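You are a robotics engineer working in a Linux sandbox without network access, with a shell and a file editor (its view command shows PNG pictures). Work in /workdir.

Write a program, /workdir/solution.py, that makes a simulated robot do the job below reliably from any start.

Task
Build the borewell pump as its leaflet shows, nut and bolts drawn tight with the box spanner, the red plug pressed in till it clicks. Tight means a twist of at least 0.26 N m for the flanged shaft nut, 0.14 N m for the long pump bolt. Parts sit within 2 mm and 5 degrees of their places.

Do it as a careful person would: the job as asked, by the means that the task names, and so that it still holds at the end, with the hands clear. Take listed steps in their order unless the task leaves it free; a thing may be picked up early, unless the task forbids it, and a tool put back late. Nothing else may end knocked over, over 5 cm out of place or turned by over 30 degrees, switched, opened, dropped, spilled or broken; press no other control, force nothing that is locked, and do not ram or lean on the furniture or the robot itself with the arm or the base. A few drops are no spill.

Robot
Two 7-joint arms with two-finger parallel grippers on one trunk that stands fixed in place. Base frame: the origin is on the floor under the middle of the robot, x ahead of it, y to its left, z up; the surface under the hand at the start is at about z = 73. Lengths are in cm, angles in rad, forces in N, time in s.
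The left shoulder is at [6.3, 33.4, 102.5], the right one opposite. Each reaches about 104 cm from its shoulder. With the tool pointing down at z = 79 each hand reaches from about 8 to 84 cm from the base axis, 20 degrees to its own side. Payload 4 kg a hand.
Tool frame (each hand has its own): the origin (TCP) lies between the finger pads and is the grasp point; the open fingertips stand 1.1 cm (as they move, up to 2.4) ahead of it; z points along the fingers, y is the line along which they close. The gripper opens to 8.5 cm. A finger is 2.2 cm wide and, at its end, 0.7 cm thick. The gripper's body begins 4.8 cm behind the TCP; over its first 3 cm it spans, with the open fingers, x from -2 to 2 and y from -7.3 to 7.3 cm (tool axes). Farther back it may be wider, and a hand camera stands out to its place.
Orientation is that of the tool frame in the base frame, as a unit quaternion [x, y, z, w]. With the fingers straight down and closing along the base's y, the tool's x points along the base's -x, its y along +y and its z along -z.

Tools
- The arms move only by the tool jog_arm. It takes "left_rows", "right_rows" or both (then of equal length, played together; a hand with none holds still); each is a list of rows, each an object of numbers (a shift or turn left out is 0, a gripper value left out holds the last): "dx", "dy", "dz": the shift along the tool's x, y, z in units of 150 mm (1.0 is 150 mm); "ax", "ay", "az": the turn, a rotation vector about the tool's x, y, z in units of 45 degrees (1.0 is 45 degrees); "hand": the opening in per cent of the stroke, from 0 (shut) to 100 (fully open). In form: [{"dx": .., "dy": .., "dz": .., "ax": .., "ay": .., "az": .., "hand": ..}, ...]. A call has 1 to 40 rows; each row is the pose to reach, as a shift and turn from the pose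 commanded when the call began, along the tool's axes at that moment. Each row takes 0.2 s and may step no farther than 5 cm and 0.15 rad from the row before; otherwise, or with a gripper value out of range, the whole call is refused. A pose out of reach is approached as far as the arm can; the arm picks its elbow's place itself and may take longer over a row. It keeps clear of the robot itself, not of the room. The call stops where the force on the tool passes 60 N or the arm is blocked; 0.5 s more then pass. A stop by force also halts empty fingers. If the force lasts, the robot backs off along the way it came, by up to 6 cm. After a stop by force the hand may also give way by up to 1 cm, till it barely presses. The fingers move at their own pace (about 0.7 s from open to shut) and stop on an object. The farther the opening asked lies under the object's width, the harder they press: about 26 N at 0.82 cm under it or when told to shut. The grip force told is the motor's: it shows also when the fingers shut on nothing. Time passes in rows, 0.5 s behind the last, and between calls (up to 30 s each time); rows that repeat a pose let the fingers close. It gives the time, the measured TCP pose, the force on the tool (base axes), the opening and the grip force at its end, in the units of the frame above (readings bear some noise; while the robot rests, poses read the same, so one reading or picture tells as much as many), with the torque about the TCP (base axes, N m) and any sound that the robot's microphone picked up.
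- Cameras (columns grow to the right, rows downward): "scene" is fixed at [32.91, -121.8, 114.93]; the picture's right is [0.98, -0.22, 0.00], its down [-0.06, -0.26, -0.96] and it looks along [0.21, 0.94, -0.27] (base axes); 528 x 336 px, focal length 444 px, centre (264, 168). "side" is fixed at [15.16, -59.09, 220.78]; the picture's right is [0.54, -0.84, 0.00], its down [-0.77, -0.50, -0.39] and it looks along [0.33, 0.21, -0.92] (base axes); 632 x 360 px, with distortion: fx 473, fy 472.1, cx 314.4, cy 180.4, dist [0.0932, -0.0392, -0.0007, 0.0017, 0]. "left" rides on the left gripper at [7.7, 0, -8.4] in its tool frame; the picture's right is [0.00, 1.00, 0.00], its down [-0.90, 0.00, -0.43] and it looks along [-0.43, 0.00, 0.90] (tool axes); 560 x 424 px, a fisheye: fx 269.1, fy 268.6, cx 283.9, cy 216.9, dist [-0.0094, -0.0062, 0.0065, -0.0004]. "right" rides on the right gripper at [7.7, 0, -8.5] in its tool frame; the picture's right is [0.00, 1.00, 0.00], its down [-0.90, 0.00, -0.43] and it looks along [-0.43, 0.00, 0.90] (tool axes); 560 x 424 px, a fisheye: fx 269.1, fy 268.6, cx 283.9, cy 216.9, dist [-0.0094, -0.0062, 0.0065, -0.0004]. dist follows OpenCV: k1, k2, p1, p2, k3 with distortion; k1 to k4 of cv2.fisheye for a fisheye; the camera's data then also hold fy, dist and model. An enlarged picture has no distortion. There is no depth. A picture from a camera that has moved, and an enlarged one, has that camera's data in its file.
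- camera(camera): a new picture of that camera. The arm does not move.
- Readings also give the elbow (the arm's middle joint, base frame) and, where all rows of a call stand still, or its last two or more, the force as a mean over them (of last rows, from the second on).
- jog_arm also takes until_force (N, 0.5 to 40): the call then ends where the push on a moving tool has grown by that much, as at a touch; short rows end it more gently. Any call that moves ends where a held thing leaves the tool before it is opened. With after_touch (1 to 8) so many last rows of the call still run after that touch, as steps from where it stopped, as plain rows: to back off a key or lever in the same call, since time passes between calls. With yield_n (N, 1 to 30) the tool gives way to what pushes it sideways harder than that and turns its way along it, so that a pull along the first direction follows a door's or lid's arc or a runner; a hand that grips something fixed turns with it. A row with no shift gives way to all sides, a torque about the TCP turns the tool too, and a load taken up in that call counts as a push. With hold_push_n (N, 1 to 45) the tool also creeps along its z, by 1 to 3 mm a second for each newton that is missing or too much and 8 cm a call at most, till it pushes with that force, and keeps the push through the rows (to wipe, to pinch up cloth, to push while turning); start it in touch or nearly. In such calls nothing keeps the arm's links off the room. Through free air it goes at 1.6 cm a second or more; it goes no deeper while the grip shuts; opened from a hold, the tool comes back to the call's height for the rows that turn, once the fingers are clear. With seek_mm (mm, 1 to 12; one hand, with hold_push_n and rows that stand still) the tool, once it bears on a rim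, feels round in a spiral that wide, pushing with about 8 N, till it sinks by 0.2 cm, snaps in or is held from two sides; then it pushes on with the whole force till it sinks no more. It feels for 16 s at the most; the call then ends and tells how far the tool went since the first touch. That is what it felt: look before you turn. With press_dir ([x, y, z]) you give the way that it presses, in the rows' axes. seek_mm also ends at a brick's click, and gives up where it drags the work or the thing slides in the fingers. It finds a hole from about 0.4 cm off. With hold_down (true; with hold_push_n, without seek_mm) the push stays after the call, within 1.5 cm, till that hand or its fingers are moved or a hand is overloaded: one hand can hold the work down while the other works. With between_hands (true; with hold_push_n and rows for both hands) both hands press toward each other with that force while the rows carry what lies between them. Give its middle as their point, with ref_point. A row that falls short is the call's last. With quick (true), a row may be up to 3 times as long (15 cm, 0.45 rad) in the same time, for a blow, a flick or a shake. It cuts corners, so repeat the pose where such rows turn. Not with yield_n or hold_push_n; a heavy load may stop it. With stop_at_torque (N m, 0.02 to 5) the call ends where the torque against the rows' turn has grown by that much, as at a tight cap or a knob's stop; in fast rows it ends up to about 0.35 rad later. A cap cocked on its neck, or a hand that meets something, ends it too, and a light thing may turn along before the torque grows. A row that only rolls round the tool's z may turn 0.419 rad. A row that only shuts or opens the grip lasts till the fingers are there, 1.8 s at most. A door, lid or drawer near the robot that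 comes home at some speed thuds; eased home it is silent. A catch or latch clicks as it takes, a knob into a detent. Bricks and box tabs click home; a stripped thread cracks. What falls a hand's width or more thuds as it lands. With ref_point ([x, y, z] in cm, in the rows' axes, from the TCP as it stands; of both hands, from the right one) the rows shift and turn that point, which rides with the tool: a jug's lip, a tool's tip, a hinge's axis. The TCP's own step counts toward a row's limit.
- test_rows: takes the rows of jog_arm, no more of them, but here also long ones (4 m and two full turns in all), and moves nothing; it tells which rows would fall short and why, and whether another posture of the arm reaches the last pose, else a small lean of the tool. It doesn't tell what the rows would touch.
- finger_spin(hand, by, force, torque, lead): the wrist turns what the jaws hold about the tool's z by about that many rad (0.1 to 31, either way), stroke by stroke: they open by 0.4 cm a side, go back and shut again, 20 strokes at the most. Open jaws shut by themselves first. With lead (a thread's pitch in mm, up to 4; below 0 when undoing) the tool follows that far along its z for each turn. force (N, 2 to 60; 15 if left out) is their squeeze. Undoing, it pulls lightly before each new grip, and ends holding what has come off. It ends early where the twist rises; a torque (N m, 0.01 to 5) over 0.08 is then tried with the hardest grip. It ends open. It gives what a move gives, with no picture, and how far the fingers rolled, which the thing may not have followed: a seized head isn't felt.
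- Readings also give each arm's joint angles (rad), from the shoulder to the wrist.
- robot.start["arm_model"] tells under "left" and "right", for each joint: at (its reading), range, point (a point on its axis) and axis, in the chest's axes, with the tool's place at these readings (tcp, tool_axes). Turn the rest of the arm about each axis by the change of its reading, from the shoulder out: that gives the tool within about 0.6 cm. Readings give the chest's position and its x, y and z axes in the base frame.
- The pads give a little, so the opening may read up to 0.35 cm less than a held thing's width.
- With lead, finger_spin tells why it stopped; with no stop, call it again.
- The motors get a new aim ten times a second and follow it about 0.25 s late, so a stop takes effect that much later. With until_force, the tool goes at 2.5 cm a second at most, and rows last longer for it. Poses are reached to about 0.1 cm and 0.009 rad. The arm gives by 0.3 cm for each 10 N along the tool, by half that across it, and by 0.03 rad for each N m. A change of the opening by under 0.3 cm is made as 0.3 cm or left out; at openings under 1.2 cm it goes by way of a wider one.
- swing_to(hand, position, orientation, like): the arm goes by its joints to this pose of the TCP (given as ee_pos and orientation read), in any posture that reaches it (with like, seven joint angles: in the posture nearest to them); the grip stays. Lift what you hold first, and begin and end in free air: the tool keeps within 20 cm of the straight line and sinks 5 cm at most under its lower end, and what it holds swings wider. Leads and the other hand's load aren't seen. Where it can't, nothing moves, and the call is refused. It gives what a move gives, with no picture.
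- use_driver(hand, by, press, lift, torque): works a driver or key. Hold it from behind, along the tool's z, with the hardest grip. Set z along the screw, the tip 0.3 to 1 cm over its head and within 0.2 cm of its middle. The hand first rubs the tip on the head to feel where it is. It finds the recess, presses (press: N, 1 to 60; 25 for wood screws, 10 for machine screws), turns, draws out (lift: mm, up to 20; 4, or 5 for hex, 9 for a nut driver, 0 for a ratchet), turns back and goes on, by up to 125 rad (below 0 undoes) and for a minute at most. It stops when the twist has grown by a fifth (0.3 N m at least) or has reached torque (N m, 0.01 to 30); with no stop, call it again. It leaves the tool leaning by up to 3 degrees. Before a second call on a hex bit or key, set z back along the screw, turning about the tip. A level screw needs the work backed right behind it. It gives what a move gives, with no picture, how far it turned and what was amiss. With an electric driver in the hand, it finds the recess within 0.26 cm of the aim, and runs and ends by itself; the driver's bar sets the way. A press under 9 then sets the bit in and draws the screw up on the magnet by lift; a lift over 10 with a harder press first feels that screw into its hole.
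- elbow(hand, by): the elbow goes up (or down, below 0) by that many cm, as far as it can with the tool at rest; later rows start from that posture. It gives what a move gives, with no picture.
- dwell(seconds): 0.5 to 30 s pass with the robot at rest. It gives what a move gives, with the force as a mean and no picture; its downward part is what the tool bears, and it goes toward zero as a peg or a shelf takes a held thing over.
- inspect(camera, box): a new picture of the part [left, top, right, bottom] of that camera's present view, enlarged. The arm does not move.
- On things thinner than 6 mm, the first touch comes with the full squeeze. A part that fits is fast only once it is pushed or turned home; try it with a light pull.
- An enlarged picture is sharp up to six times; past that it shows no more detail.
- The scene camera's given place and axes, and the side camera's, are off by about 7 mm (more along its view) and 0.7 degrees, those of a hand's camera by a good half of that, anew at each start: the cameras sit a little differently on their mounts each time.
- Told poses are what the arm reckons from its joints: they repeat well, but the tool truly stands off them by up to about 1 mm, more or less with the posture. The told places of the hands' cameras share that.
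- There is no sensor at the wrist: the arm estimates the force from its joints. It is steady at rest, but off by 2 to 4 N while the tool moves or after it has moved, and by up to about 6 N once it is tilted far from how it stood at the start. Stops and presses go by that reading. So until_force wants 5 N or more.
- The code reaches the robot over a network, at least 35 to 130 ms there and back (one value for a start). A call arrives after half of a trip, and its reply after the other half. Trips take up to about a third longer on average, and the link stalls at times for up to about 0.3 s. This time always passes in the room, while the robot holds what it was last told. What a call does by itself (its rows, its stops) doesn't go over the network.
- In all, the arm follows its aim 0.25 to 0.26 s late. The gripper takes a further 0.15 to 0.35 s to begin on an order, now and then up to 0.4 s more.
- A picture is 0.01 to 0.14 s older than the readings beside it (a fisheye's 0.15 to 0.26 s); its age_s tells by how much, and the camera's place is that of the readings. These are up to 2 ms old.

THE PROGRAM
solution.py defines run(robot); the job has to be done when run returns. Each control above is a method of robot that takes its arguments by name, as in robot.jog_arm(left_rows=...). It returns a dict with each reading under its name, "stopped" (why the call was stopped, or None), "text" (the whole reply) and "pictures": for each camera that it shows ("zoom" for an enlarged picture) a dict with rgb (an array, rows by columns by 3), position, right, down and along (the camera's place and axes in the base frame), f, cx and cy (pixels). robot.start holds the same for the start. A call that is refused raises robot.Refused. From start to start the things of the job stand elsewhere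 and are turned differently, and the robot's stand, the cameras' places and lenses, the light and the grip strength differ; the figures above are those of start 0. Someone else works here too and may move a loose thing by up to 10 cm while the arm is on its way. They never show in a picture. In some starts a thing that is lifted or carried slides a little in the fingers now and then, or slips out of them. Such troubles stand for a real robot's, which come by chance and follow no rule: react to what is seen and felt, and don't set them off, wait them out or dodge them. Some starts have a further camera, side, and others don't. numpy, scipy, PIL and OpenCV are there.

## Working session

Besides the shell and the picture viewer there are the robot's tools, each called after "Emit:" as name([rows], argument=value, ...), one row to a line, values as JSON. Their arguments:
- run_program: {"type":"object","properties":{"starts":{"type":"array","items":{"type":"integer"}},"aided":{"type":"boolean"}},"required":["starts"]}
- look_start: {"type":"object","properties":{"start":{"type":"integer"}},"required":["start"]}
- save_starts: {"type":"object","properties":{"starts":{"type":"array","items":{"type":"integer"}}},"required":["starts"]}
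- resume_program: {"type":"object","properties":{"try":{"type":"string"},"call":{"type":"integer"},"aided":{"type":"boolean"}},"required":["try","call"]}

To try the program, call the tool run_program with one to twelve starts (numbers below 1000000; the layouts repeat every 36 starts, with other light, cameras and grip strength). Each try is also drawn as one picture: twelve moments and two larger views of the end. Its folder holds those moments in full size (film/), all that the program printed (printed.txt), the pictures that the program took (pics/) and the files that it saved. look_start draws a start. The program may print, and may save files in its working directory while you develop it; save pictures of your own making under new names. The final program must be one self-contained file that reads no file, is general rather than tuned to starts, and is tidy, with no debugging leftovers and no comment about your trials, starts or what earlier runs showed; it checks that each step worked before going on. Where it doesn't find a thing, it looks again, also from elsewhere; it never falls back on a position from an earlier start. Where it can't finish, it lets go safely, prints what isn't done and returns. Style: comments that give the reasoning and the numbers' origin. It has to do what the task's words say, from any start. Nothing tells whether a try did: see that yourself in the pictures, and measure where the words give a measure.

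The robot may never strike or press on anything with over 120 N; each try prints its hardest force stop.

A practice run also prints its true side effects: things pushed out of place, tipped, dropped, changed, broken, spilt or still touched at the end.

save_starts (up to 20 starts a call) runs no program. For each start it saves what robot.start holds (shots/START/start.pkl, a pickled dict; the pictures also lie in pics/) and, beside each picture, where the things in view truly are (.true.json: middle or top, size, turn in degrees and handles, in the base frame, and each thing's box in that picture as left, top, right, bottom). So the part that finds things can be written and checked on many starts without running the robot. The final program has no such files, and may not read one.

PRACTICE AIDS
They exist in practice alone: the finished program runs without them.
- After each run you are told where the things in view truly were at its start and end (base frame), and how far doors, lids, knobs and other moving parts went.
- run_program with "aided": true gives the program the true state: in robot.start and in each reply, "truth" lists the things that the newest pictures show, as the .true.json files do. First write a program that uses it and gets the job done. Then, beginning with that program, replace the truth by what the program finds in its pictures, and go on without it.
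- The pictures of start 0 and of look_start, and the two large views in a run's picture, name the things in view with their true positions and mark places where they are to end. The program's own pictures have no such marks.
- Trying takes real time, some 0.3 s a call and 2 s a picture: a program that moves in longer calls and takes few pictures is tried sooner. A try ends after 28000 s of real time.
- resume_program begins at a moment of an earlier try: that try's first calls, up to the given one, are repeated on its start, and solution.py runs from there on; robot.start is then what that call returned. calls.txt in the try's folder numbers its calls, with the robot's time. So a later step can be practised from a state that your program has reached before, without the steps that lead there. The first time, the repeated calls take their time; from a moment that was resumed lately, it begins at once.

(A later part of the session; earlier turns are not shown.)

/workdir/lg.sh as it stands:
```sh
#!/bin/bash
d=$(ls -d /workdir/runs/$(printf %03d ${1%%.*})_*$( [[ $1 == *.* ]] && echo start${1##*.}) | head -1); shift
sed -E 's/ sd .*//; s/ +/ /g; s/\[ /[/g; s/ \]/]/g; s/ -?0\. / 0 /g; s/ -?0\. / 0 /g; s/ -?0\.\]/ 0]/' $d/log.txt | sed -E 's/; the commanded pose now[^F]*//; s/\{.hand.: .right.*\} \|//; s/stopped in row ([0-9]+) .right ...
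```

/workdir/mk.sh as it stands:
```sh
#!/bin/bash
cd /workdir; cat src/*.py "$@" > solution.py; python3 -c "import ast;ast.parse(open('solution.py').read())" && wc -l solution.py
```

```bash
cd /workdir && cat src/i_finder.py src/i_fitter.py
```

```text
# ---------------------------------------------------------------- finding the parts

SEEN = 0.4  # Fits that score less than this are not trusted: true ones reach 0.55 to 0.8.
SURE = 0.6  # A part that scores less may lie otherwise than was thought.
# Where the camera goes for a round of pictures, as bearing (degrees) and distance from the shoulder.
STATIONS = ((0, 48), (22, 66), (45, 45), (-10, 32), (-38, 52), (-20, 68), (3, 68))
ON_TABLE = [VALVE, *[BOWL] * 4, HEAD, *[IMPELLER] * 4, POPPET, PLUG, SLEEVE]  # Those that are hardest to mistake come first.
ON_PERCHES = [SPANNER, BOLT, BOLT, WASHER, NUT]


def guesses_at(thing, tilt, table):
    """The poses that a thing may have near its place, if it rests at this tilt."""
    kind = thing.kind
    turns = np.arange(0, 360, 6 if tilt >= 90 else 400 / tilt) if tilt % 180 else np.arange(0, max(kind.period / DEG, 1), 10)
    # The head rolls till one of its lugs is on the table; the nut lies on a flat.
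    rolls = {(HEAD, 90): (-32, -16, 0, 16, 32, 90), (HEAD, 124): (-30, 0, 30), (NUT, 116): (30,)}.get(
        (kind, tilt), (0, 30) if kind is NUT and tilt % 180 else (0,))
    place = np.r_[thing.middle[:2], thing.pose.p[2] if thing.perched and not tilt else table]
    return [kind.resting(place, about_z(turn * DEG) @ spin([0, tilt * DEG, 0]) @ about_z(roll * DEG))
            for turn in turns for roll in rolls]


def attitude(views, thing, table):
    """The best fit to two pictures among all the ways in which a thing can lie."""
    kind, shape, fits = thing.kind, thing.kind.shape, []
    spread = leeway([0.3, 0.3, 0.02], [3, 3, 4])
    # The nut and the washer may also hang askew on a peg.
    for tilt in (0, 20, *(40, 60) * (kind in ON_PERCHES), *kind.rests):
        found = sorted((slide(views[0], shape, pose, 2.5, spread) for pose in guesses_at(thing, tilt, table)),
                       key=lambda pair: -pair[0])
        tried = []
        for _, pose in found:
            if len(tried) < 4 and all(np.linalg.norm(pose.beyond(other)[3:]) > 25 * DEG for other in tried):
                tried.append(pose)
                pose = refine(views[:1], shape, pose, spread, 0.15).pose
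                # How far along the first line of sight it lies shows in the second picture.
                along = leeway([0.02, 0.02, 0.5], 0, swing_onto(UP, unit(views[0].cam.p - pose.p)))
                pose = locate(views[1], shape, [pose.nudged(along[:, 2] * k) for k in range(-2, 5)], 0.15, along, 1).pose
                pose = refine(views, shape, pose, leeway(0.2, 5), 0.12).pose
                scores = [refine([view], shape, pose, leeway(0.04, 0.5)).score for view in views]
                score = min(np.mean(scores), 2 * min(scores))  # What shows in only one picture is not there.
                # Of two fits that match as well, the one that explains more edges is the true one.
                fits.append(((score - 0.3) * sum(len(view.edge_points(shape, pose)[0]) for view in views), Fit(pose, score)))
    print('   study', kind.name, ' '.join('%.0f:%.2f:%.0f' % (fit.pose.tilt / DEG, fit.score, m) for m, fit in sorted(fits, key=lambda pair: -pair[0])[:5]))
    return max(fits, key=lambda pair: pair[0])[1]


class Finder:
    """Keeps track of the things on the table, with the camera of the right arm. That arm does
    the work: only it reaches over the pump with the fingers down."""

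    def __init__(self, robot):
        self.robot, self.room = robot, Room()
        self.hand, self.left = Picker(robot, 'right', self.room), Picker(robot, 'left', self.room)
        self.wanted = ON_TABLE + ON_PERCHES
        self.base = self.rack = None
        self.tours = 0

    def tour(self):
        """A round of pictures; each round is taken from places a little off those of the last."""
        turn, rise = ((0, 0), (7, 3), (-7, 0))[self.tours % 3]
        self.tours += 1
        views = []
        for bearing, distance in STATIONS:
            self.hand.travel(self.hand.station((bearing + turn) * DEG, distance - rise, 35 + rise), STROKE)
            views.append(self.hand.look())
        return views

    def set_up(self):
        """Finds what is fixed to the table, sets the camera by the base, and finds the parts."""
        views = self.tour()
        survey = Survey(views, self.room)
        self.room.things = [survey.fixture(kind) for kind in (BASE, LEAFLET)]
        self.base = calibrate(self.hand, self.room.things[0].pose)
        self.room.table = self.base.p[2]
        for view in views:
            view.cam = view.told @ self.hand.fix
        survey = Survey(views, self.room)
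        self.room.edge = survey.edge
        self.room.things = [Thing(BASE, self.base), survey.fixture(LEAFLET)]
        for thing in self.room.things:
            survey.claim(thing)
        rack = survey.fixture(RACK)
        handles = survey.sightings(SPANNER, lift=0.4, least=0.1)
        survey.claim(rack)
        tray = survey.fixture(TRAY)
        washers = survey.sightings(WASHER, lift=1.5)
        if not handles or not washers:
            raise Trouble('the spanner or the washer is nowhere to be seen')
        # Rack and tray look alike from both ends; the spanner and the washer tell which is which.
        for thing, mark, end in ((rack, handles[0], -1), (tray, washers[0], 1)):
            if thing.pose.inv()(mark.p)[1] * end < 0:
                thing.pose = thing.pose @ Pose([0, 0, 0], about_z(math.pi))
        self.rack = rack.pose
        perches = [(SPANNER, handles[0]), (WASHER, washers[0]), (NUT, tray.pose @ Pose([0, -2.5, 1.2])),
                   *[(BOLT, rack.pose @ hole) for hole in BOLT_HOLES]]
        self.room.things += [rack, tray] + [Thing(SCREW, thing.pose @ Pose([0, end * (thing.kind.bulk[1] + 1.1), 0]))
                                            for thing in (rack, tray) for end in (-1, 1)]
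        self.room.things += [Thing(kind, pose, loose=True, perched=True) for kind, pose in perches]
        self.take_stock(survey)

    def take_stock(self, survey, refuted=()):
        """Finds the parts that lie on the table, bar at places where a close look has found none."""
        self.room.things = [thing for thing in self.room.things if thing.perched or not thing.loose]
        for kinds in (ON_TABLE, ON_PERCHES):
            # What stood in the rack or on the tray may have fallen onto these, so it is sought there too.
            survey.claim_only(thing for thing in self.room.things if kinds is ON_TABLE or thing.kind not in (RACK, TRAY))
            for search, kind in itertools.product((survey.standing, survey.fallen), dict.fromkeys(kinds)):
                missing = self.wanted.count(kind) - len(self.spare(kind))
                wrong = [thing.middle[:2] for thing in refuted if thing.kind is kind]
                found = [Thing(kind, pose, loose=True) for pose in search(kind, missing + len(wrong))] if missing else []
                for thing in [thing for thing in found if all(math.dist(thing.middle[:2], p) > 1.5 for p in wrong)][:missing]:
                    self.room.things.append(thing)
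                    survey.claim(thing)
        print('   stock', [(t.kind.name[:4] + '~' * int(t.tipped), *t.middle[:2].round(1)) for t in self.room.things if t.loose and not t.perched])

    def spare(self, kind):
        return [thing for thing in self.room.things if thing.kind is kind and thing.loose]

    def examine(self, thing):
        """Measures an upright thing from close by, and gives the score of the fit."""
        kind, pose = thing.kind, thing.pose
        yaw = 8 if kind.period else 0
        if kind is BOLT:  # It leans in its hole.
            view = self.hand.look([pose([0, 0, 8]), pose([0, 0, kind.face])], 1.6)
            spread = leeway([0.15, 0.15, 0.1], [2, 2, yaw], pivot=2 * UP)
        else:
            view = self.hand.look(pose([0, 0, kind.face]), max(kind.bulk[:2]) + kind.radius + 1.5)
            spread = leeway([0.3, 0.3, 0.1], [kind is SPANNER, kind is SPANNER, yaw])
        view.screen = RACK.shape, self.rack
        fit = locate(view, kind.shape, kind.turnings(pose, 30), 1.4, spread, 7)
        if fit.score > SEEN:  # One picture tells depth poorly, but the height that it stands at is known.
            ray = fit.pose([0, 0, kind.face]) - view.cam.p
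            thing.pose = fit.pose.moved(ray * (pose.p[2] - fit.pose.p[2]) / ray[2])
        return fit.score

    def study(self, thing):
        """Finds how a thing lies, from two sides; False if it is not there."""
        kind, table, views = thing.kind, self.room.table, []
        middle, size = (thing.pose(PIVOT * UP), PIVOT) if kind in LONG else (thing.middle, max(kind.height / 2, kind.radius + kind.bulk[1]))
        for pose in self.hand.vantages(thing, middle, 16 + size):
            self.hand.travel(pose, STROKE)
            views.append(self.hand.look(middle, size + 2.5))
        fit = trace(views, thing, self.room) if kind in LONG else attitude(views, thing, table)
        middle = fit.pose([0, 0, kind.height / 2])
        if fit.score < SEEN + (0.03 if kind in LONG else -0.05) or any(math.dist(middle, twin.middle) < 1.5 for twin in self.room.things
                                          if twin.kind is kind and twin is not thing):
            return False
        if fit.pose.tilt < 6 * DEG and kind is not BOLT:  # So slight a tilt is the fit's own error.
            fit.pose = fit.pose.turned(swing_onto(fit.pose.R[:, 2], UP), middle)
        # Heights are the least sure of all; so what is near its perch, the table or the tray's top rests on that.
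        thing.perched &= abs(fit.pose.p[2] - thing.pose.p[2]) < 0.5 and fit.pose.tilt < 30 * DEG
        low = fit.pose(kind.points)[:, 2].min() - table
        sink = fit.pose.p[2] - thing.pose.p[2] if thing.perched else low if low < 0.25 else (low - TRAY.face) * (low < TRAY.face)
        thing.pose = fit.pose.moved(-sink * UP)
        return True


# ---------------------------------------------------------------- taking the parts

LEANS = (30, 35, 40, 45, 50)  # Leaning so, the hand's body passes the shaft while a part goes down it.
BOLT_LEANS = (-20, -25, -30, -35, -40)  # Leaning so, the camera sees past the fingers to a long thing's tip.
# A part that has landed on a rim is tried again so far aside: along the line of sight, then across it.
ASIDE = ((0, 0, 0), (0, 0, 0), (0.12, 0, 0), (-0.12, 0, 0), (0, 0.12, 0), (0, -0.12, 0))
STUCK = 30


def measure_load(views, kind, pose, heading):
    """Finds how a load sits in the fingers: it may have slid down between the pads, or swung
    about them. Gives its pose in the room, or None if it does not show."""
    shape, axes, pivot = TUBE if kind is SPANNER else kind.shape, about_z(heading), pose.R[:, 2] * (kind.floor + 0.7)
    shift, span = ([0.2, 0.05, 0.3], 2.2) if kind in LONG else ([0.4, 0.1, 0.3], 0.7)
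    spread, swings = leeway(shift, [2, 5, 5 if kind.period else 0], axes, pivot), (-3, 0, 3)
    if kind is NUT:  # Too little of it shows to tell so much; but held by two flats, it stays as it was taken.
        spread, swings = leeway([0.06, 0.06, 0.3], [1, 1.5, 5], axes, pivot), (0,)
    pose = locate(views[0], shape, [pose.moved(-slid * UP) for slid in (1.05, 0.7, 0, 0.35, -0.35)], span, spread, 3).pose
    if kind is HEAD:  # Held by its round neck, it may have turned.
        pose = locate(views[0], shape, kind.turnings(pose, 12), 0.2, spread, 3).pose
    # A swing shows only in a few edges, so the first fit is tried against swung ones.
    swung = [pose.turned(spin(axes[:, 1] * swing * DEG), pose.p + pivot) for swing in (range(-7, 8) if kind is BOLT else swings)]
    if kind is BOLT:  # The sharper picture tells the tip from the other end of the thread.
        tip = leeway(0.01, [2, 5, 0], axes, pivot)
        swung = [locate(views[-1], shape, swung, 0.2, tip, 6).pose]
    fit = refine(views, shape, locate(views[0], shape, swung, 0.3 * (kind is not BOLT), spread, 3).pose, spread, 0.06)
    return fit.pose if fit.score > SEEN else None


class Fitter(Finder):
    """Takes the parts, after pushing them free or standing them up where that is needed."""

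    def open_spots(self, thing, avoid=None):
        """Places in easy reach, those first that are farthest from all things and from the table's edge."""
        others = [block for other in self.room.things if other is not thing for block in other.blocks]
        spots = [np.r_[(self.hand.shoulder + distance * level(bearing * DEG))[:2], self.room.table]
                 for distance in range(36, 61, 4) for bearing in range(-40, 60, 6)]
        spots = [spot for spot in spots if avoid is None or math.dist(spot, avoid) > 20]
        return sorted(spots, key=lambda spot: 0.1 * np.linalg.norm(spot - thing.middle) - min(
            self.room.inside(spot) - 3, 9, *[outside(pose.inv()(spot), bulk) for pose, bulk in others]))[:12]

    def ways_out(self, thing):
        """The straight shifts along the table that are open to a part, each with a cost; that is
        under STUCK for those that end where a hand can take it."""
        kind, room, ways = thing.kind, self.room, []
        maps, points = [room.heights(margin, -0.6, thing) for margin in (0.25, 0.7)], grasp_skin(kind.width)
        for heading in np.arange(0, 360, 10) * DEG:
            ends = []
            for length in range(3, 20, 2):
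                end = Thing(kind, Pose(np.r_[thing.middle[:2], room.table] + length * level(heading)))
                if room.shortfall(maps[0], end.pose(outline(kind.bulk, -0.4))) > 0 or room.inside(end.pose.p) < 4:
                    break
                grasps = [(arm, grasp_at(end, arm.bearing(end.pose.p) + turn * DEG * arm.inward, 45 * DEG))
                          for arm in (self.left, self.hand) for turn in range(-20, 61, 10)]
                count = sum(room.shortfall(tops, arm.body(grasp, points)) <= 0 for arm, grasp in grasps
                            if arm.awkward(grasp.moved(HOVER * UP)) < math.inf for tops in maps)
                # Where no single shift will do, the next best is one out of the rack's lee.
                lee = max(10 - outside(self.rack.inv()(end.pose.p), RACK.bulk), 0)
                ends.append((length + (-3 * min(count, 5) if count else STUCK + 4 * lee), length))
            ways += [(cost, length * level(heading)) for cost, length in sorted(ends)[:2]]
        return sorted(ways, key=lambda way: way[0])

    def plan_push(self, thing, ways):
        """The arm, first pose and shift of a push along one of these ways, or None."""
        room, starts = self.room, list(pushes(thing.kind))
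        maps = (0, room.heights(0.7, -0.6, thing)), (15, room.heights(0.25, -0.6, thing, brush=0.45))
        tries = [(cost + extra, shift, tops) for cost, shift in ways for extra, tops in maps]
        for _, shift, tops in sorted(tries, key=lambda way: way[0]):
            foot = Pose([*thing.middle[:2], room.table], about_z(math.atan2(shift[1], shift[0])))
            shift = shift + RUN_UP * unit(shift)
            for start, arm in itertools.product(starts, (self.left, self.hand)):
                if arm.can_push(foot @ start, (foot @ start).moved(shift), tops):
                    print('   push', arm.side, thing.kind.name, thing.pose.p, shift, (foot @ start).R[:, 2], tops is maps[0][1], '%.0f' % _)
                    return arm, foot @ start, shift
        return None

    def fish(self, thing, ways):
        """Draws a part out of a corner that no hand gets into, with a bolt's tip in its bore.
        The bolt goes back into the rack."""
        hand, kind = self.hand, thing.kind
        ends = ((shift, max(thing.pose, thing.pose.moved(shift), key=lambda end: math.dist(end.p, hand.shoulder))) for _, shift in ways)
        shift, far = next((end for end in ends if any(hand.plan_grasp(bolt, BOLT_LEANS, end[1]) for bolt in self.spare(BOLT))), (0, None))
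        if far is None:
            thing.misses += 1
            return
        print('   fish', kind.name, thing.pose.p, shift)
        self.fetch(BOLT, BOLT_LEANS, far)
        over = hand.delivery(hand.load.pose, far, 0).moved(thing.pose.p - far.p + (kind.height + 0.8) * UP)
        thing.pose = self.insert(thing.pose, over, (kind.shape, thing.pose), 0.35)
        start = hand.pose
        hand.ease(start.moved(shift), 0.5, until_force=10)
        thing.pose, thing.begun = thing.pose.moved(hand.pose.p - start.p), True
        home = max((self.rack @ hole for hole in BOLT_HOLES),
                   key=lambda hole: min((math.dist(hole.p, bolt.pose.p) for bolt in self.spare(BOLT)), default=0))
        self.insert(home, hand.delivery(hand.load.pose, home.moved(4.8 * UP), 0), (BOLT_HOLE, home), 0.3)
        hand.let_go(home, loose=True, perched=True)

    @contextlib.contextmanager
    def using(self, arm):
        """The left arm comes in only while the right one keeps to its own side."""
        if arm is self.left:
            self.hand.retire()
            arm.swing(arm.posture(arm.berth))
        try:
            yield arm
        finally:
            if arm is self.left:
                arm.retire()

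    def bring_out(self, thing):
        """Gets a thing a step nearer to standing upright in the open, with either arm. If neither
        can take it, the parts around it are cleared away; failing that it is pushed or drawn out."""
        crowd = [other for other in self.room.things if other.loose and not other.perched and other is not thing
                 and other.kind not in LONG and math.dist(other.middle, thing.middle) < 16]
        for part, arm in itertools.product([thing, *crowd], (self.hand, self.left)):
            if part is not thing and arm is self.hand and not self.study(part):
                return self.room.things.remove(part)
            plan = arm.plan_turn(part, self.open_spots(part, thing.middle if part is not thing else None))
            if plan:
                with self.using(arm):
                    return arm.turn(part, *plan)
        ways, bored = self.ways_out(thing), thing.kind in BORED and not thing.tipped
        plan = self.plan_push(thing, [way for way in ways if way[0] < STUCK or not bored])
        if plan:
            with self.using(plan[0]) as arm:
                arm.push(thing, *plan[1:])
        elif bored:
            self.fish(thing, ways)
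        else:
            thing.misses += 1

    def confirm(self, thing, grasp):
        """Takes a close look at a thing, first from over its grasp; False if it is not there."""
        hand, kind, score = self.hand, thing.kind, 0
        if grasp:
            hand.travel(grasp.moved(HOVER * UP), kind.width + GAPE)
            score = self.examine(thing)
        if kind in LONG and (score > SEEN or thing.perched and not thing.misses and not thing.begun):
            return True  # Left in the rack it can hardly be missed, so the jaws get one try anyway.
        return (score > SURE and kind not in self.room.dropped) or self.study(thing)

    def handle(self, thing, leans, target):
        """Takes a thing so that it can be fitted, or else turns or pushes it toward that."""
        hand, kind = self.hand, thing.kind
        if not thing.tipped:
            grasp, width = hand.plan_grasp(thing, leans, target), kind.width
        else:
            ways = ((grasp, width) for grasp, width, _ in (hand.tiltings(thing, [0]) if kind is BOLT else [])
                    if hand.can_carry(thing, grasp, width, hand.delivery(grasp.inv() @ thing.pose, target, 0)))
            grasp, width = next(ways, (None, 0))
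        if grasp:
            hand.take(thing, grasp, width)
        elif kind is BOLT and not thing.tipped:
            thing.misses += 1  # A bolt that stands can be neither turned nor pushed.
        else:
            self.bring_out(thing)

    def fetch(self, kind, leans, target):
        """Finds a part of this kind and takes hold of it."""
        hand, refuted = self.hand, []
        for _ in range(20):
            spare = sorted(self.spare(kind), key=lambda thing: np.linalg.norm(thing.pose.p - hand.shoulder))
            spare = [thing for thing in spare if thing.begun] or spare
            if not spare:
                self.take_stock(Survey(self.tour(), self.room), refuted)
                if refuted and not self.spare(kind):  # With no other place left, one that was given up gets a second look.
                    refuted[0].misses = 0
                    self.room.things.append(refuted.pop(0))
                continue
            # Those that are hard to get at are left till last; by then there is more room.
            plans = ((thing, hand.plan_grasp(thing, leans, target)) for thing in spare if not thing.tipped)
            thing, grasp = next((plan for plan in plans if plan[1]), (spare[0], None))
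            try:
                if thing.misses < 3 and self.confirm(thing, grasp):
                    self.handle(thing, leans, target)
                else:
                    self.room.things.remove(thing)
                    refuted.append(thing)
                    self.take_stock(Survey(self.tour(), self.room), refuted)
            except Blocked:
                if hand.load:
                    raise
            if hand.load:
                hand.shunned.clear()
                return
        raise Trouble(f'the {kind.name} could not be found and taken')

    # ------------------------------------------------------------ measuring in the hand

    def sight(self, over, shape, guesses):
        """Holds the load just short of the tool pose `over`, and measures it and a mark of the
        given shape in one picture, so that the camera's own errors drop out. Gives the mark's
        pose; its turn is measured too if there are several guesses at that."""
        hand, kind = self.hand, self.hand.load.kind
        for aside in (0, 1.5, -1.5):  # If the load does not show, it is tried against another background.
            back = about_z(hand.heading(over)) @ [max(kind.radius, 1) + 1.2, aside, 0]
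            hand.travel(over.moved(-back))
            held = hand.pose @ hand.load.pose
            if kind in LONG:  # One picture for its whole length, and a sharper one for its tip and the mark.
                views = [hand.look([held.p, held([0, 0, kind.floor])], 2.0),
                         hand.look([held.p + back - 2.4 * UP, held.p + back, held([0, 0, 1.5])], 1.5)]
            else:
                views = [hand.look(held([0, 0, kind.height / 4]) + 0.3 * back, max(kind.bulk[:2]) + kind.radius + 2.5)]
            held = measure_load(views, kind, held, hand.heading(hand.pose))
            if held:
                break
        else:
            raise Trouble(f'the {kind.name} does not show in the fingers')
        hand.load.pose = hand.pose.inv() @ held
        views[-1].screen = kind.shape, held
        spread = leeway([0.1, 0.1, 0.06], [0, 0, 5 * (len(guesses) > 1)])
        return locate(views[-1], shape, guesses, 0.4, spread, len(guesses)).pose

    def insert(self, place, over, mark, drop, trust=1.0):
        """Lowers the load from the tool pose `over` to `drop` above its place. It is aimed by a
        `mark`, a shape and its pose; of the sideways shift that the camera finds for that, the
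        share `trust` is followed. Gives the place as the camera has it."""
        hand, kind, (shape, pose) = self.hand, self.hand.load.kind, mark
        threaded, above = kind in (NUT, BOLT), over @ hand.load.pose
        period = 0 if threaded else kind.period
        for attempt, aside in enumerate(ASIDE):
            seen = self.sight(over, shape, [pose]) @ pose.inv() @ place
            if attempt != 1:
                seen = seen.moved((1 - trust) * (place.p - seen.p) * [1, 1, 0])
            goal = hand.upright(seen.moved(drop * UP + about_z(hand.heading(hand.pose)) @ aside), period)
            if hand.lower(goal, 8 if threaded else 10) < 0.25 or (threaded and hand.caught()):
                return seen
            over = hand.upright(above, period)
        raise Trouble(f'the {kind.name} does not go down')
```

```bash
cd /workdir && cat src/j_build.py src/k_run.py dbg.py ex4.py ex14.py; ./lg.sh 60 . 90
```

```text
# ---------------------------------------------------------------- the steps of the leaflet

class Builder(Fitter):
    """Puts the pump together."""

    def __init__(self, robot):
        super().__init__(robot)
        self.pump = base_shape()  # Grows with each part that is fitted.
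        self.top = STUD
        self.parts = {}  # The part last fitted of each kind.
        self.bolts = {}
        self.tip_error = 0.0

    def start(self):
        self.left.move(Pose(self.left.shoulder + [36, 9, 10], self.left.pose.R), 4)
        self.hand.swing(self.hand.posture(self.hand.station(0, 50, 42)))

    def check(self, thing, turn):
        """Measures a part on the pump from a slant, where its height shows as a shift."""
        hand, kind, place = self.hand, thing.kind, thing.pose
        heading, middle = hand.bearing(place.p) + turn, place([0, 0, kind.face])
        hand.travel(hand.aimed(middle + 17 * UP - 10 * level(heading), heading, 30 * DEG))
        view = hand.look(middle, max(kind.bulk[:2]) + max(kind.radius, 2.5) + 1.5)
        view.screen = kind.shape, place
        pump = locate(view, self.pump, [self.base], 0.3, leeway(0.1, 0)).pose
        view.screen = self.pump, pump
        guesses = [pose.moved(pump.p - self.base.p + high * UP)
                   for high in (0.8, 0, 0.4) for pose in kind.turnings(place, 12 * (kind is HEAD))]
        fit = locate(view, kind.shape, guesses, 0.1, leeway([0.05, 0.05, 0.2], [1.5, 1.5, 3 if kind.period else 0]), 4)
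        return Fit(fit.pose.moved(self.base.p - pump.p), fit.score)

    def seated(self, thing, felt=True):
        """Whether a part sits in its place; if not, it is marked to be taken again. If the hand
        has `felt` it go down, only two pictures that agree can overrule that."""
        fits = []
        for turn in (EASY, 100 * DEG):
            fits.append(self.check(thing, turn))
            off = fits[-1].pose.beyond(thing.pose)
            # The head's lugs have to stand over those of the base, for the bolts to find their threads.
            askew = fits[-1].pose.tilt > 4 * DEG or (thing.kind is HEAD and abs(off[5]) > 2 * DEG)
            if fits[-1].score > SEEN and off[2] < 0.3 and not askew:
                return True
        if felt and min(fit.score for fit in fits) < SEEN:
            return True
        thing.pose = max(fits, key=lambda fit: fit.score).pose
        thing.loose = thing.perched = thing.begun = True
        return False

    def bring(self, kind, place, leans):
        """Fetches a part, and gives the tool pose that holds it over its place, just clear of the pump."""
        hand, above = self.hand, Pose([*place.p[:2], self.base.p[2] + self.top + 0.8], place.R)
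        if hand.load is None:
            self.fetch(kind, leans, above)
        return hand.delivery(hand.load.pose, above, 0 if kind in (NUT, BOLT) else kind.period)

    def fitted(self, thing):
        seat = thing.pose.p[2] - self.base.p[2]
        self.wanted.remove(thing.kind)
        self.pump.stacked(thing.kind.shape, seat)
        self.top = max(self.top, seat + thing.kind.height)
        self.parts[thing.kind] = thing

    def stack(self, kind, seat, drop=0.1, on=None):
        """Fits a part whose underside belongs `seat` over the table; it is let go `drop` above
        that. It is aimed by the whole pump, or by the one part that it goes `on`."""
        hand, place = self.hand, self.base @ Pose([0, 0, seat])
        for _ in range(3):
            try:
                over = self.bring(kind, place, LEANS)
                # A washer from the table is held from above, so the hand cannot take it so far down the shaft.
                high = drop + 2.5 * (kind is WASHER and not hand.taken.perched)
                if on:
                    self.insert(place, over, (on.shape, self.parts[on].pose), high)
                else:  # The casing parts have play on each other; going only part way with them keeps the stack straight.
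                    self.insert(place, over, (self.pump, self.base), high, trust=0.6)
                if kind is IMPELLER:  # It has 5 degrees of play on the shaft, and the nut will drag it clockwise.
                    hand.ease(hand.pose.turned(about_z(2.5 * DEG), (hand.pose @ hand.load.pose).p))
                thing, felt = hand.let_go(place), True
            except Slipped:
                if math.dist(hand.pose.p[:2], place.p[:2]) > 6:
                    raise
                thing, felt = hand.taken, False  # It has fallen over the pump, and maybe into its place.
                thing.pose, thing.loose = place, False
            if self.seated(thing, felt):
                self.fitted(thing)
                return
        raise Trouble(f'the {kind.name} does not sit in its place')

    def run_down(self):
        """Turns what the jaws hold down its thread, of 1 mm pitch, till it is snug."""
        hand, start, turns = self.hand, self.hand.pose.p, 0
        for _ in range(6):
            turns += hand.read(self.robot.finger_spin(hand=hand.side, by=31, lead=1.0, torque=0.05))['fingers rolled'] / (2 * math.pi)
            hand.pose = hand.measured
            print('   z', hand.pose.p)
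            if hand.said('twist'):
                return
            # The wrist creeps up from stroke to stroke, so it is set back onto the head; that has 6 mm to go in all.
            if hand.width < 1.5:
                hand.grip(1.7)
            hand.move(Pose(start - min(0.1 * turns, 0.6) * UP, hand.pose.R), 0.3, until_force=8)
        raise Trouble('the thread does not take')

    def start_nut(self):
        place = self.base @ Pose([0, 0, 13.8])
        self.insert(place, self.bring(NUT, place, (0,)), (SLEEVE.shape, self.parts[SLEEVE].pose), 0.6)
        self.hand.load = None  # From here on the thread holds it.
        self.room.things.append(Thing(NUT, place))
        self.run_down()
        self.fitted(self.room.things[-1])

    def start_bolt(self, side):
        hand, lug = self.hand, self.parts[HEAD].pose @ Pose([0, side * LUG, 0])
        place = lug @ Pose([0, 0, 2.6 - SHANK])
        over = self.bring(BOLT, place, BOLT_LEANS)
        # A bolt from the table is held by its shank, so it has to be let go higher up.
        seen = self.insert(place, over, (EYE, lug), 0.95 if hand.taken.perched else 3.85)
        bolt = hand.let_go(Pose(seen.p + 0.65 * UP, about_z((hand.pose @ hand.load.pose).yaw)))
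        hand.shift(3 * UP)
        for _ in range(2):
            grasp = min((Pose(bolt.pose([0, 0, SHANK + 0.2 + fingertip(1.0)]), hand_axes(bolt.pose.yaw + k * BOLT.period, 0))
                         for k in range(6)), key=hand.awkward)
            hand.move(grasp.moved(2 * UP))
            self.examine(bolt)
        hand.move(grasp, 0.3, until_force=8)
        self.run_down()
        bolt.pose = place
        self.wanted.remove(BOLT)
        self.bolts[side] = bolt

    def take_spanner(self):
        if self.hand.load is None:
            self.fetch(SPANNER, BOLT_LEANS[:3], self.base @ Pose([0, 0, self.top + 0.8]))

    def put_spanner_back(self):
        """Its hole leaves 1 mm of play and has no chamfer. So the tube is tilted, its low edge is
        dipped in and drawn against the wall, and then it is righted."""
        hand = self.hand
        self.take_spanner()
        home = self.rack @ Pose([0, -4.6, 0.4])
        for _ in range(5):
            seen = self.sight(hand.delivery(hand.load.pose, home.moved(4.8 * UP), math.pi), HOLSTER, [home])
            goal = hand.upright(seen, math.pi)
            out = level(hand.heading(goal))
            way = [goal.moved(z * UP).turned(spin(np.cross(UP, out) * tilt * DEG), seen.p + z * UP).moved(x * out)
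                   for x, z, tilt in ((-0.15, 4.7, 10), (-0.15, 4.0, 10), (0.12, 3.95, 10), (0.05, 3.6, 10), (0, 3.2, 0))]
            hand.ease(way[0], 1.0)
            hand.carry([pose for a, b in zip(way, way[1:]) for pose in hand.glide(a, b, 0.15, 0.03)], until_force=14)
            if hand.lower(goal.moved(0.15 * UP)) < 0.3:
                hand.let_go(home, loose=True, perched=True)
                return
        raise Trouble('the spanner does not go back into the rack')

    def engage(self, thing):
        """Sets the spanner's socket on a hexagon head; False if it rides on top of it."""
        hand, kind = self.hand, thing.kind
        flats = Pose([0, 0, 0], about_z(30 * DEG))  # The socket's flats face along the handle.
        for _ in range(2):  # The first look may call for a turn of the hand; then it looks again.
            above = Pose([*thing.pose.p[:2], self.base.p[2] + self.top + 0.7], thing.pose.R) @ flats
            seen = self.sight(hand.delivery(hand.load.pose, above, kind.period), kind.shape, kind.turnings(thing.pose, 30))
            turn, thing.pose = wrap(seen.yaw - thing.pose.yaw, kind.period), Pose(thing.pose.p, seen.R)
            if abs(turn) < 8 * DEG:
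                break
        # The tip's place is least sure along the line of sight; earlier touches tell how far it is off.
        ray = hand.pose.R @ (hand.load.pose.p - hand.mount.p)
        seen = seen.moved(-self.tip_error * ray / ray[2])
        start = hand.upright(seen.moved((kind.height + 0.2) * UP) @ flats, kind.period)
        hand.lower(start)
        # Rocked to and fro under a light push, it slides down its chamfer from 2 mm off.
        hand.carry([start.turned(about_z(8 * DEG * math.sin(i * math.pi / 4)), seen.p) for i in range(21)],
                   hold_push_n=7, press_dir=(-UP @ start.R).tolist())
        sunk = start.p[2] - hand.pose.p[2] - 0.2 - 0.12  # The arm gives 1.2 mm under that push.
        print('   sunk %.2f' % sunk)
        depth = (0.76 if kind is NUT else 0.66) * (sunk > 0.33)  # The hexagon's height over the flange.
        self.tip_error = np.clip(self.tip_error + 0.8 * (sunk - depth), -0.4, 0.4)
        hand.ease(hand.pose.moved((0.25 if sunk > 0.33 else 1.5) * UP))
        return sunk > 0.33

    def wrench(self, torque):
        """One stroke of the spanner, in short steps; True once the twist is there. The torque
        reading is off by up to 0.2 N m, so the twist also has to pry the jaws apart a little,
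        which takes about 0.45 N m."""
        hand = self.hand
        start, axis, idle, width = hand.pose, (hand.pose @ hand.load.pose).p, hand.torque[2], hand.width
        turn, tight = 0, False
        while not tight and turn < 95 and hand.bend(start.turned(about_z(-(turn + 7) * DEG), axis)):
            turn += 7
            hand.ease(start.turned(about_z(-turn * DEG), axis))
            twist, spread = hand.torque[2] - idle, hand.width - width
            print('    turn', turn, 'twist %.2f (%.2f) spread %.2f' % (twist, hand.torque[2], spread))
            tight = (twist > torque and spread > 0.04) or (twist > torque / 2 and spread > 0.25)
        # Turned back into the middle of its 13 degrees of play, the socket comes off freely.
        hand.ease(start.turned(about_z(-(turn - (11 if tight else 8)) * DEG), axis))
        hand.ease(hand.pose.moved(1.5 * UP))
        hand.ease(start.moved(1.5 * UP))
        return tight

    def tighten(self, thing, torque):
        self.take_spanner()
        for _ in range(10):
            if self.engage(thing) and self.wrench(torque):
                return
        raise Trouble(f'the {thing.kind.name} does not come tight')

    def press_plug(self):
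        hand, place = self.hand, self.parts[PLUG].pose
        finger = Pose(place([0, 0, PLUG.height + fingertip(0) + 1.0]), hand_axes(hand.bearing(place.p) + EASY, 0))
        hand.travel(finger, 0)
        for force in (15, 32):
            hand.move(finger.moved(-2.5 * UP), 0.1, until_force=force)
            clicked = hand.said('snap') or hand.said('click')
            print('   press', force, hand.measured.p[2] - finger.p[2] + 1, hand.force)
            hand.move(finger, 0.5)
            if clicked:
                return
        raise Trouble('the plug does not click')

    def steps(self):
        """The leaflet's steps. Seats are heights over the table, summed from the parts' outlines."""
        steps = [('raise the arms', self.start), ('look round', self.set_up), ('thrust washer', lambda: self.stack(WASHER, 4.2, 1.4))]
        for i in range(4):
            steps += [(f'impeller {i + 1}', lambda i=i: self.stack(IMPELLER, 4.6 + 2 * i, 0.35)),
                      (f'bowl {i + 1}', lambda i=i: self.stack(BOWL, 4.5 + 2 * i))]
        return steps + [
            ('sleeve', lambda: self.stack(SLEEVE, 12.6, 0.3)),
            ('shaft nut', self.start_nut),
            ('tighten the nut', lambda: self.tighten(self.parts[NUT], 0.65)),
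            ('spanner back after the nut', self.put_spanner_back),
            ('valve body', lambda: self.stack(VALVE, 12.5)),
            ('poppet', lambda: self.stack(POPPET, 15.2)),
            ('discharge head', lambda: self.stack(HEAD, 15.9)),
            ('first bolt', lambda: self.start_bolt(1)),
            ('second bolt', lambda: self.start_bolt(-1)),
            ('tighten the first bolt', lambda: self.tighten(self.bolts[1], 0.45)),
            ('tighten the second bolt', lambda: self.tighten(self.bolts[-1], 0.45)),
            ('spanner back after the bolts', self.put_spanner_back),
            ('plug', lambda: self.stack(PLUG, 19.6, 0.2, HEAD)),
            ('press the plug', self.press_plug)]

    def build(self, steps):
        while steps:
            for attempt in range(5):
                try:
                    steps[0][1]()
                    break
                except Slipped as slip:
                    print('SLIP', slip, self.hand.pose.p)
                    self.hand.look()
                    if attempt == 4:
                        raise
            mark(self, steps.pop(0)[0])

    def withdraw(self):
        """Leaves the hand empty and clear of the work."""
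        hand = self.hand
        try:
            if hand.load and hand.load.kind is SPANNER:
                self.put_spanner_back()
            hand.retire()
        except (Trouble, self.robot.Refused) as trouble:
            print(f'The hand could not be taken clear: {trouble}.')


def run(robot):
    builder = Builder(robot)
    steps = builder.steps()
    try:
        builder.build(steps)
    except (Trouble, robot.Refused) as trouble:
        print(f'Stopped: {trouble}. Not done: ' + ', '.join(name for name, _ in steps) + '.')
    else:
        print('The pump is built.')
    builder.withdraw()


# ======================= development only
import pickle as _pk, time as _time, io as _io, base64 as _b64, zlib as _zl, sys as _sys, traceback as _tb
np.set_printoptions(precision=3, suppress=True, linewidth=200, legacy='1.25')
import builtins as _bi
_LOG=open('log.txt','w',buffering=1)
_J=open('joints.txt','w',buffering=1)
say=_bi.print
def print(*a,**k): _bi.print(*a,file=_LOG)
_N={'call':0,'pic':0,'t':0}
def dump(view,name):
    d={k:v for k,v in view.__dict__.items() if k not in('soft','fields','screen')}
    for k in ('told','cam','tool'): d[k]=None if d[k] is None else (d[k].p,d[k].R)
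    _pk.dump(d,open(name+'.pkl','wb'))
class _Spy:
    def __init__(s,r): s._r=r; s.start=r.start; s.Refused=r.Refused
    def __getattr__(s,n):
        f=getattr(s._r,n)
        def g(**k):
            _N['call']+=1; rep=f(**k); _N['t']=rep.get('time_s',_N['t'])
            if n in('jog_arm','swing_to','elbow'):
                sd='left' if 'left_rows' in k or k.get('hand')=='left' else 'right'
                _J.write('%d %s %s %d %s\n'%(_N['call'],sd,n,len(k.get(sd+'_rows',[])),' '.join('%.3f'%v for key in('ee_pos','orientation','joint angles','elbow') for v in rep[sd+'_'+key])))
            if n in('finger_spin','use_driver') or rep.get('stopped') or 'stopped in row' in rep['text'] or 'seek_mm' in k or any(w in rep['text'] for w in('heard',)):
                print('  #%d t%.0f %s'%(_N['call'],_N['t'],n),{a:b for a,b in k.items() if 'rows' not in a},'|',' '.join(l for l in rep['text'].split('\n') if not l.startswith(('left_','right_','chest','time_s','right joints','left joints'))),'F',rep.get('right_force'),'T',rep.get('right_wrist_torque'),'w',rep.get('right_gripper_width'))
            return rep
        return g
_KINDS={k:v for k,v in list(globals().items()) if isinstance(v,Kind)}
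def _name(shape): return next((k for k,v in _KINDS.items() if v.shape is shape),'SPANNER' if shape is TUBE else 'HOLE' if shape in(HOLSTER,BOLT_HOLE) else 'EYE' if shape is EYE else 'pump')
_look=Hand.look
def _look2(s,*a,**k):
    v=_look(s,*a,**k); v.n=_N['call']; dump(v,'v%04d'%v.n); return v
Hand.look=_look2
_locate=locate
def locate(view,shape,guesses,*a,**k):
    f=_locate(view,shape,guesses,*a,**k); g=guesses[len(guesses)//2]; who=_sys._getframe(1).f_code.co_name
    if who not in('calibrate','measure_load','attitude'): _show(view,shape,f,g,who)
    return f
_refine=refine
def refine(views,shape,*a,**k):
    f=_refine(views,shape,*a,**k); fr=_sys._getframe(1)
    if fr.f_code.co_name=='measure_load':
        me=fr.f_back.f_locals['self']
        for v in views: _show(v,shape,f,me.hand.pose@me.hand.load.pose,'held' if v is views[0] else None)
    return f
_attitude=attitude
def attitude(views,thing,table):
    f=_attitude(views,thing,table); _pk.dump((thing.kind.name,thing.pose.p,thing.pose.R,thing.perched,table,[v.n for v in views]),open('s%04d.pkl'%views[0].n,'wb'))
    for v in views: _show(v,thing.kind.shape,f,thing.pose,None)
    print('  #%d,%d study %s %.2f tilt %.0f'%(views[0].n,views[1].n,thing.kind.name,f.score,f.pose.tilt/DEG),'mid',f.pose([0,0,thing.kind.height/2]).round(2),'low %.2f'%(f.pose(thing.kind.points)[:,2].min()-table))
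    return f
_trace=trace
def trace(views,thing,room):
    f=_trace(views,thing,room); kind,near,table=thing.kind,thing.pose,room.table
    if len(views)==2:
        _pk.dump((kind.name,near.p,near.R,False,table,[v.n for v in views]),open('s%04d.pkl'%views[0].n,'wb'))
        for v in views: _show(v,kind.shape,f,near,None)
        print('  #%d,%d trace %s %.2f tilt %.0f'%(views[0].n,views[1].n,kind.name,f.score,f.pose.tilt/DEG),'mid',f.pose([0,0,kind.height/2]).round(2),'low %.2f'%(f.pose(kind.points)[:,2].min()-table),'axis',f.pose.R[:,2].round(2))
    return f
def _show(view,shape,f,g,who):
    if 1:
        d=f.pose.beyond(g)/np.repeat([1,DEG],3)
        if who: print('  #%d %s %s %.2f'%(view.n,who,_name(shape),f.score),'d',d.round(2),'sd',None if f.cov is None else (np.sqrt(np.diag(f.cov))/np.repeat([1,DEG],3)).round(2))
        _pk.dump((_name(shape),f.pose.p,f.pose.R,g.p,g.R),open('f%04d_%s.pkl'%(view.n,_name(shape)),'wb'))
        if not hasattr(view,'im'): view.im=view.rgb.copy()
        for u,v in view.project(f.pose(view.edge_points(shape,f.pose)[0])):
            cv2.circle(view.im,(int(u*8),int(v*8)),6,(0,255,0) if _name(shape)!='pump' else (0,255,255),-1,cv2.LINE_AA,3)
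        cv2.imwrite('o%04d.jpg'%view.n,view.im[...,::-1])
_CL={k:v for k,v in list(globals().items()) if isinstance(v,type) and k in('Pose','Thing','Shape','Room','Hand','Arm','Picker','View','Fitter','Builder')}
def _enc(x):
    if isinstance(x,Kind): return ('K',next(k for k,v in _KINDS.items() if v is x))
    if type(x).__name__ in _CL: return ('O',type(x).__name__,{k:_enc(v) for k,v in x.__dict__.items() if k not in('robot','reply','rgb','soft','fields') and not(k=='room' and isinstance(x,Hand))})
    if isinstance(x,list): return [_enc(v) for v in x]
    if isinstance(x,set): return ('S',[_enc(v) for v in x])
    if isinstance(x,dict): return ('D',[(_enc(k),_enc(v)) for k,v in x.items()])
    return ('V',x)
def _dec(x):
    if isinstance(x,list): return [_dec(v) for v in x]
    if x[0]=='K': return _KINDS[x[1]]
    if x[0]=='V': return x[1]
    if x[0]=='S': return {_dec(v) for v in x[1]}
    if x[0]=='D': return {_dec(k):_dec(v) for k,v in x[1]}
    c=_CL.get({'Fitter':'Builder','Arm':'Picker'}.get(x[1],x[1])); o=c.__new__(c); o.__dict__.update({k:_dec(v) for k,v in x[2].items()}); return o
def mark(f,name):
    print('== %s at call %d t %.0f'%(name,_N['call'],_N['t']))
    open('ck%d.txt'%_N['call'],'w').write(_b64.b64encode(_zl.compress(_pk.dumps((_N['call'],_enc(f))))).decode())
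_S0={'chest position': [0.0, 0.01, 102.47], 'chest axes': [[1.0, 0.0004, 0.0], [-0.0004, 1.0, 0.0], [0.0, 0.0, 1.0]], 'arm_model': {'left': {'at': [0.625, 0.45501, 0.00559, 0.87685, -0.00244, 1.80973, 2.5206], 'range': [[-3.05433, 3.05433], [-2.19911, 2.19911], [-3.05433, 3.05433], [0.03491, 2.53073], [-3.05433, 3.05433], [-2.04204, 2.04204], [-3.05433, 3.05433]], 'point': [[6.0, 33.0, -12.84], [6.31, 33.44, 0.0], [14.19, 28.54, 18.9], [21.32, 22.61, 37.79], [37.42, 10.32, 42.72], [45.78, 4.32, 45.23], [45.77, 4.31, 28.48]], 'axis': [[0.0, 0.0, -1.0], [0.5851, 0.811, 0.0], [0.3565, -0.2572, 0.8982], [0.581, 0.8139, 0.0024], [0.7905, -0.565, 0.2365], [0.5815, 0.8136, 0.0001], [-0.0001, 0.0002, -1.0]], 'slides': [False, False, False, False, False, False, False], 'tcp': [45.77, 4.31, 14.28], 'tool_axes': [[-1.0, -0.0004, 0.0001], [-0.0004, 1.0, 0.0002], [-0.0001, 0.0002, -1.0]]}, 'right': {'at': [-0.98786, 0.67282, -1.74254, 1.56992, 0.66654, 1.67761, 2.42182], 'range': [[-3.05433, 3.05433], [-2.19911, 2.19911], [-3.05433, 3.05433], [0.03491, 2.53073], [-3.05433, 3.05433], [-2.04204, 2.04204], [-3.05433, 3.05433]], 'point': [[6.0, -33.0, -12.84], [5.55, -33.3, 0.0], [12.24, -44.59, 16.45], [19.09, -55.19, 33.3], [34.35, -41.21, 35.92], [42.27, -34.28, 37.06], [42.28, -34.27, 20.31]], 'axis': [[0.0, 0.0, 1.0], [0.8348, 0.5505, 0.0], [-0.3431, 0.5202, -0.7821], [-0.5669, 0.5493, 0.614], [-0.7493, -0.6535, -0.1072], [-0.6573, 0.7537, -0.0009], [-0.001, 0.0004, 1.0]], 'slides': [False, False, False, False, False, False, False], 'tcp': [42.29, -34.28, 6.11], 'tool_axes': [[-1.0, 0.0026, -0.001], [0.0026, 1.0, -0.0004], [0.001, -0.0004, -1.0]]}}}
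def restore(robot,text,call=None):
    _N['call'],e=_pk.loads(_zl.decompress(_b64.b64decode(text))); _N['call']=call or _N['call']; f=_dec(e); f.robot=f.hand.robot=f.left.robot=robot; f.hand.room=f.left.room=f.room
    f.room.__dict__.setdefault('dropped',getattr(f,'dropped',set())); f.hand.shunned=[]; f.left.shunned=[]; f.left.read(robot.start)
    for h in (f.hand,f.left):
        if not hasattr(h,'model'): h.chest=Pose(_S0['chest position'],np.transpose(_S0['chest axes'])); h.model={k:np.array(v,float) for k,v in _S0['arm_model'][h.side].items()}
    old=f.hand.pose; f.hand.read(robot.dwell(seconds=0.5)); f.hand.pose=f.hand.measured; print('resumed, off by',f.hand.pose.beyond(old)); return f
def guarded(fn):
    def run(robot):
        try: fn(_Spy(robot))
        except Exception as e:
            print(_tb.format_exc()); say('EXC',repr(e)[:200])
    return run

_run=run
@guarded
def run(robot):
    _run(robot); say(open('log.txt').read().strip().split('\n')[-1][:150])

@guarded
def run(robot):
    f=restore(robot,_CK); f.hand.load=None
    f.build(f.steps()[_A:_B]); f.withdraw(); say('DONE')
resumed, off by [0.011 0.01 0.006 0 -0.002 0]
 study sleeve 1:0.58:98 17:0.35:19 18:0.35:19 17:0.31:5 19:0.30:2
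 #342,346 study sleeve 0.58 tilt 1 mid [77.34 1.03 73.48] low -0.20
 plan bolt cost 3.5 lean -35 turn 150
 fish sleeve [77.342 1.034 73.062] [7. 0 0]
 plan bolt cost 3.5 lean -35 turn 150
 #350 examine BOLT 0.64 d [-0.12 -0.1 -0.08 -1.09 1.15 -1.]
 wound [-0.42 1.41 -1.43 0.97 0.47 1.08 1.23]
 swung [-0.65 0.58 -0.2 1.47 -1.01 0.92 1.72] off 0.01
 #354,363 trace bolt 0.61 tilt 2 mid [72.13 1.07 81.83] low 0.52 axis [-0.01 -0.03 1.]
 plan bolt cost 5.2 lean -31 turn 160
 #372 held BOLT 0.70 d [-0.08 -0.45 -0.17 -1.31 0.62 5.55]
 #374 sight SLEEVE 0.57 d [-0.11 -0.01 -0.06 0 0 0]
 short 0.04 [-1.8 -1.7 -0.2]
 #382 held BOLT 0.69 d [0.02 0.04 0.05 -0.03 -0.31 1.21]
 #384 sight HOLE 0.93 d [-0.14 -0.06 -0.01 0 0 0]
 short 0.02 [-0.2 -1.1 0]
 study sleeve 1:0.47:56 15:0.39:31 17:0.35:18 14:0.30:1 14:0.30:-1
 #392,396 study sleeve 0.47 tilt 1 mid [83.81 1.09 73.59] low -0.09
 turn left sleeve tilt 0 -> 0 lean 40 -> 40 head -73 turn 90 at [53.634 3.522] drop 0.0
 swung [-0.75 0.25 -0.02 1.68 -0.48 1.18 1.6] off 0.04
 plan sleeve cost 0.0 lean 30 turn 61
 #419 examine SLEEVE 0.68 d [-0.28 -0.07 -0.09 0 0 0]
 plan sleeve cost 0.0 lean 30 turn 61
 #427 held SLEEVE 0.69 d [-0.06 -0.04 -0.08 -0.12 -0.41 -0.01]
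 #427 sight pump 0.43 d [0.04 0.05 0.06 0 0 0]
 short -0.07 [-1.6 -2. 0.7]
 #434 check pump 0.43 d [0.05 0.03 0.12 0 0 0]
 #434 check SLEEVE 0.26 d [0.04 -0.04 0.24 0.06 0.8 0]
 #438 check pump 0.37 d [0.07 0.06 0.12 0 0 0]
 #438 check SLEEVE 0.70 d [-0.03 -0.07 -0.27 -0.35 -0.33 0]
== sleeve at call 438 t 912
 plan nut cost 4.0 lean 0 turn 37
 #442 examine NUT 0.52 d [-0.08 -0.01 -0.08 0 0 -1.82]
 study nut 1:0.58:199 1:0.58:194 178:0.54:117 177:0.53:112 11:0.38:62
 #446,450 study nut 0.58 tilt 1 mid [63.61 -8.6 74.69] low 1.11
 plan nut cost 4.0 lean -0 turn 36
 #458 held NUT 0.63 d [-0.06 0.05 0.01 -1.63 0.93 0.99]
 #458 sight SLEEVE 0.65 d [0.03 -0.06 -0.06 0 0 0]
 short 0.02 [-0.7 0.6 1.8]
 #461 t1033 finger_spin  fingers rolled: 17.104 strokes: 6 F [-0.9, -0.7, 0.5] T [0.23, -0.06, -0.08] w 1.6
 z [57.43 -25.08 89.96]
 #463 t1106 finger_spin  fingers rolled: 15.708 strokes: 6 F [-1.7, 0.0, 0.7] T [0.08, -0.3, -0.03] w 1.6
 z [57.46 -25.06 89.64]
 #465 t1144 finger_spin  fingers rolled: 4.276 strokes: 4 stopped: the twist at the wrist rose to the torque asked for F [-0.5, -1.5, 0.9] T [0.21, -0.05, 0.05] w 1.6
 z [57.4 -25.08 89.56]
== shaft nut at call 465 t 1144
```

```bash
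cd /workdir && cp -r src src_old8 && ./mk.sh dbg.py ex4.py
```

```text
2257 solution.py
```

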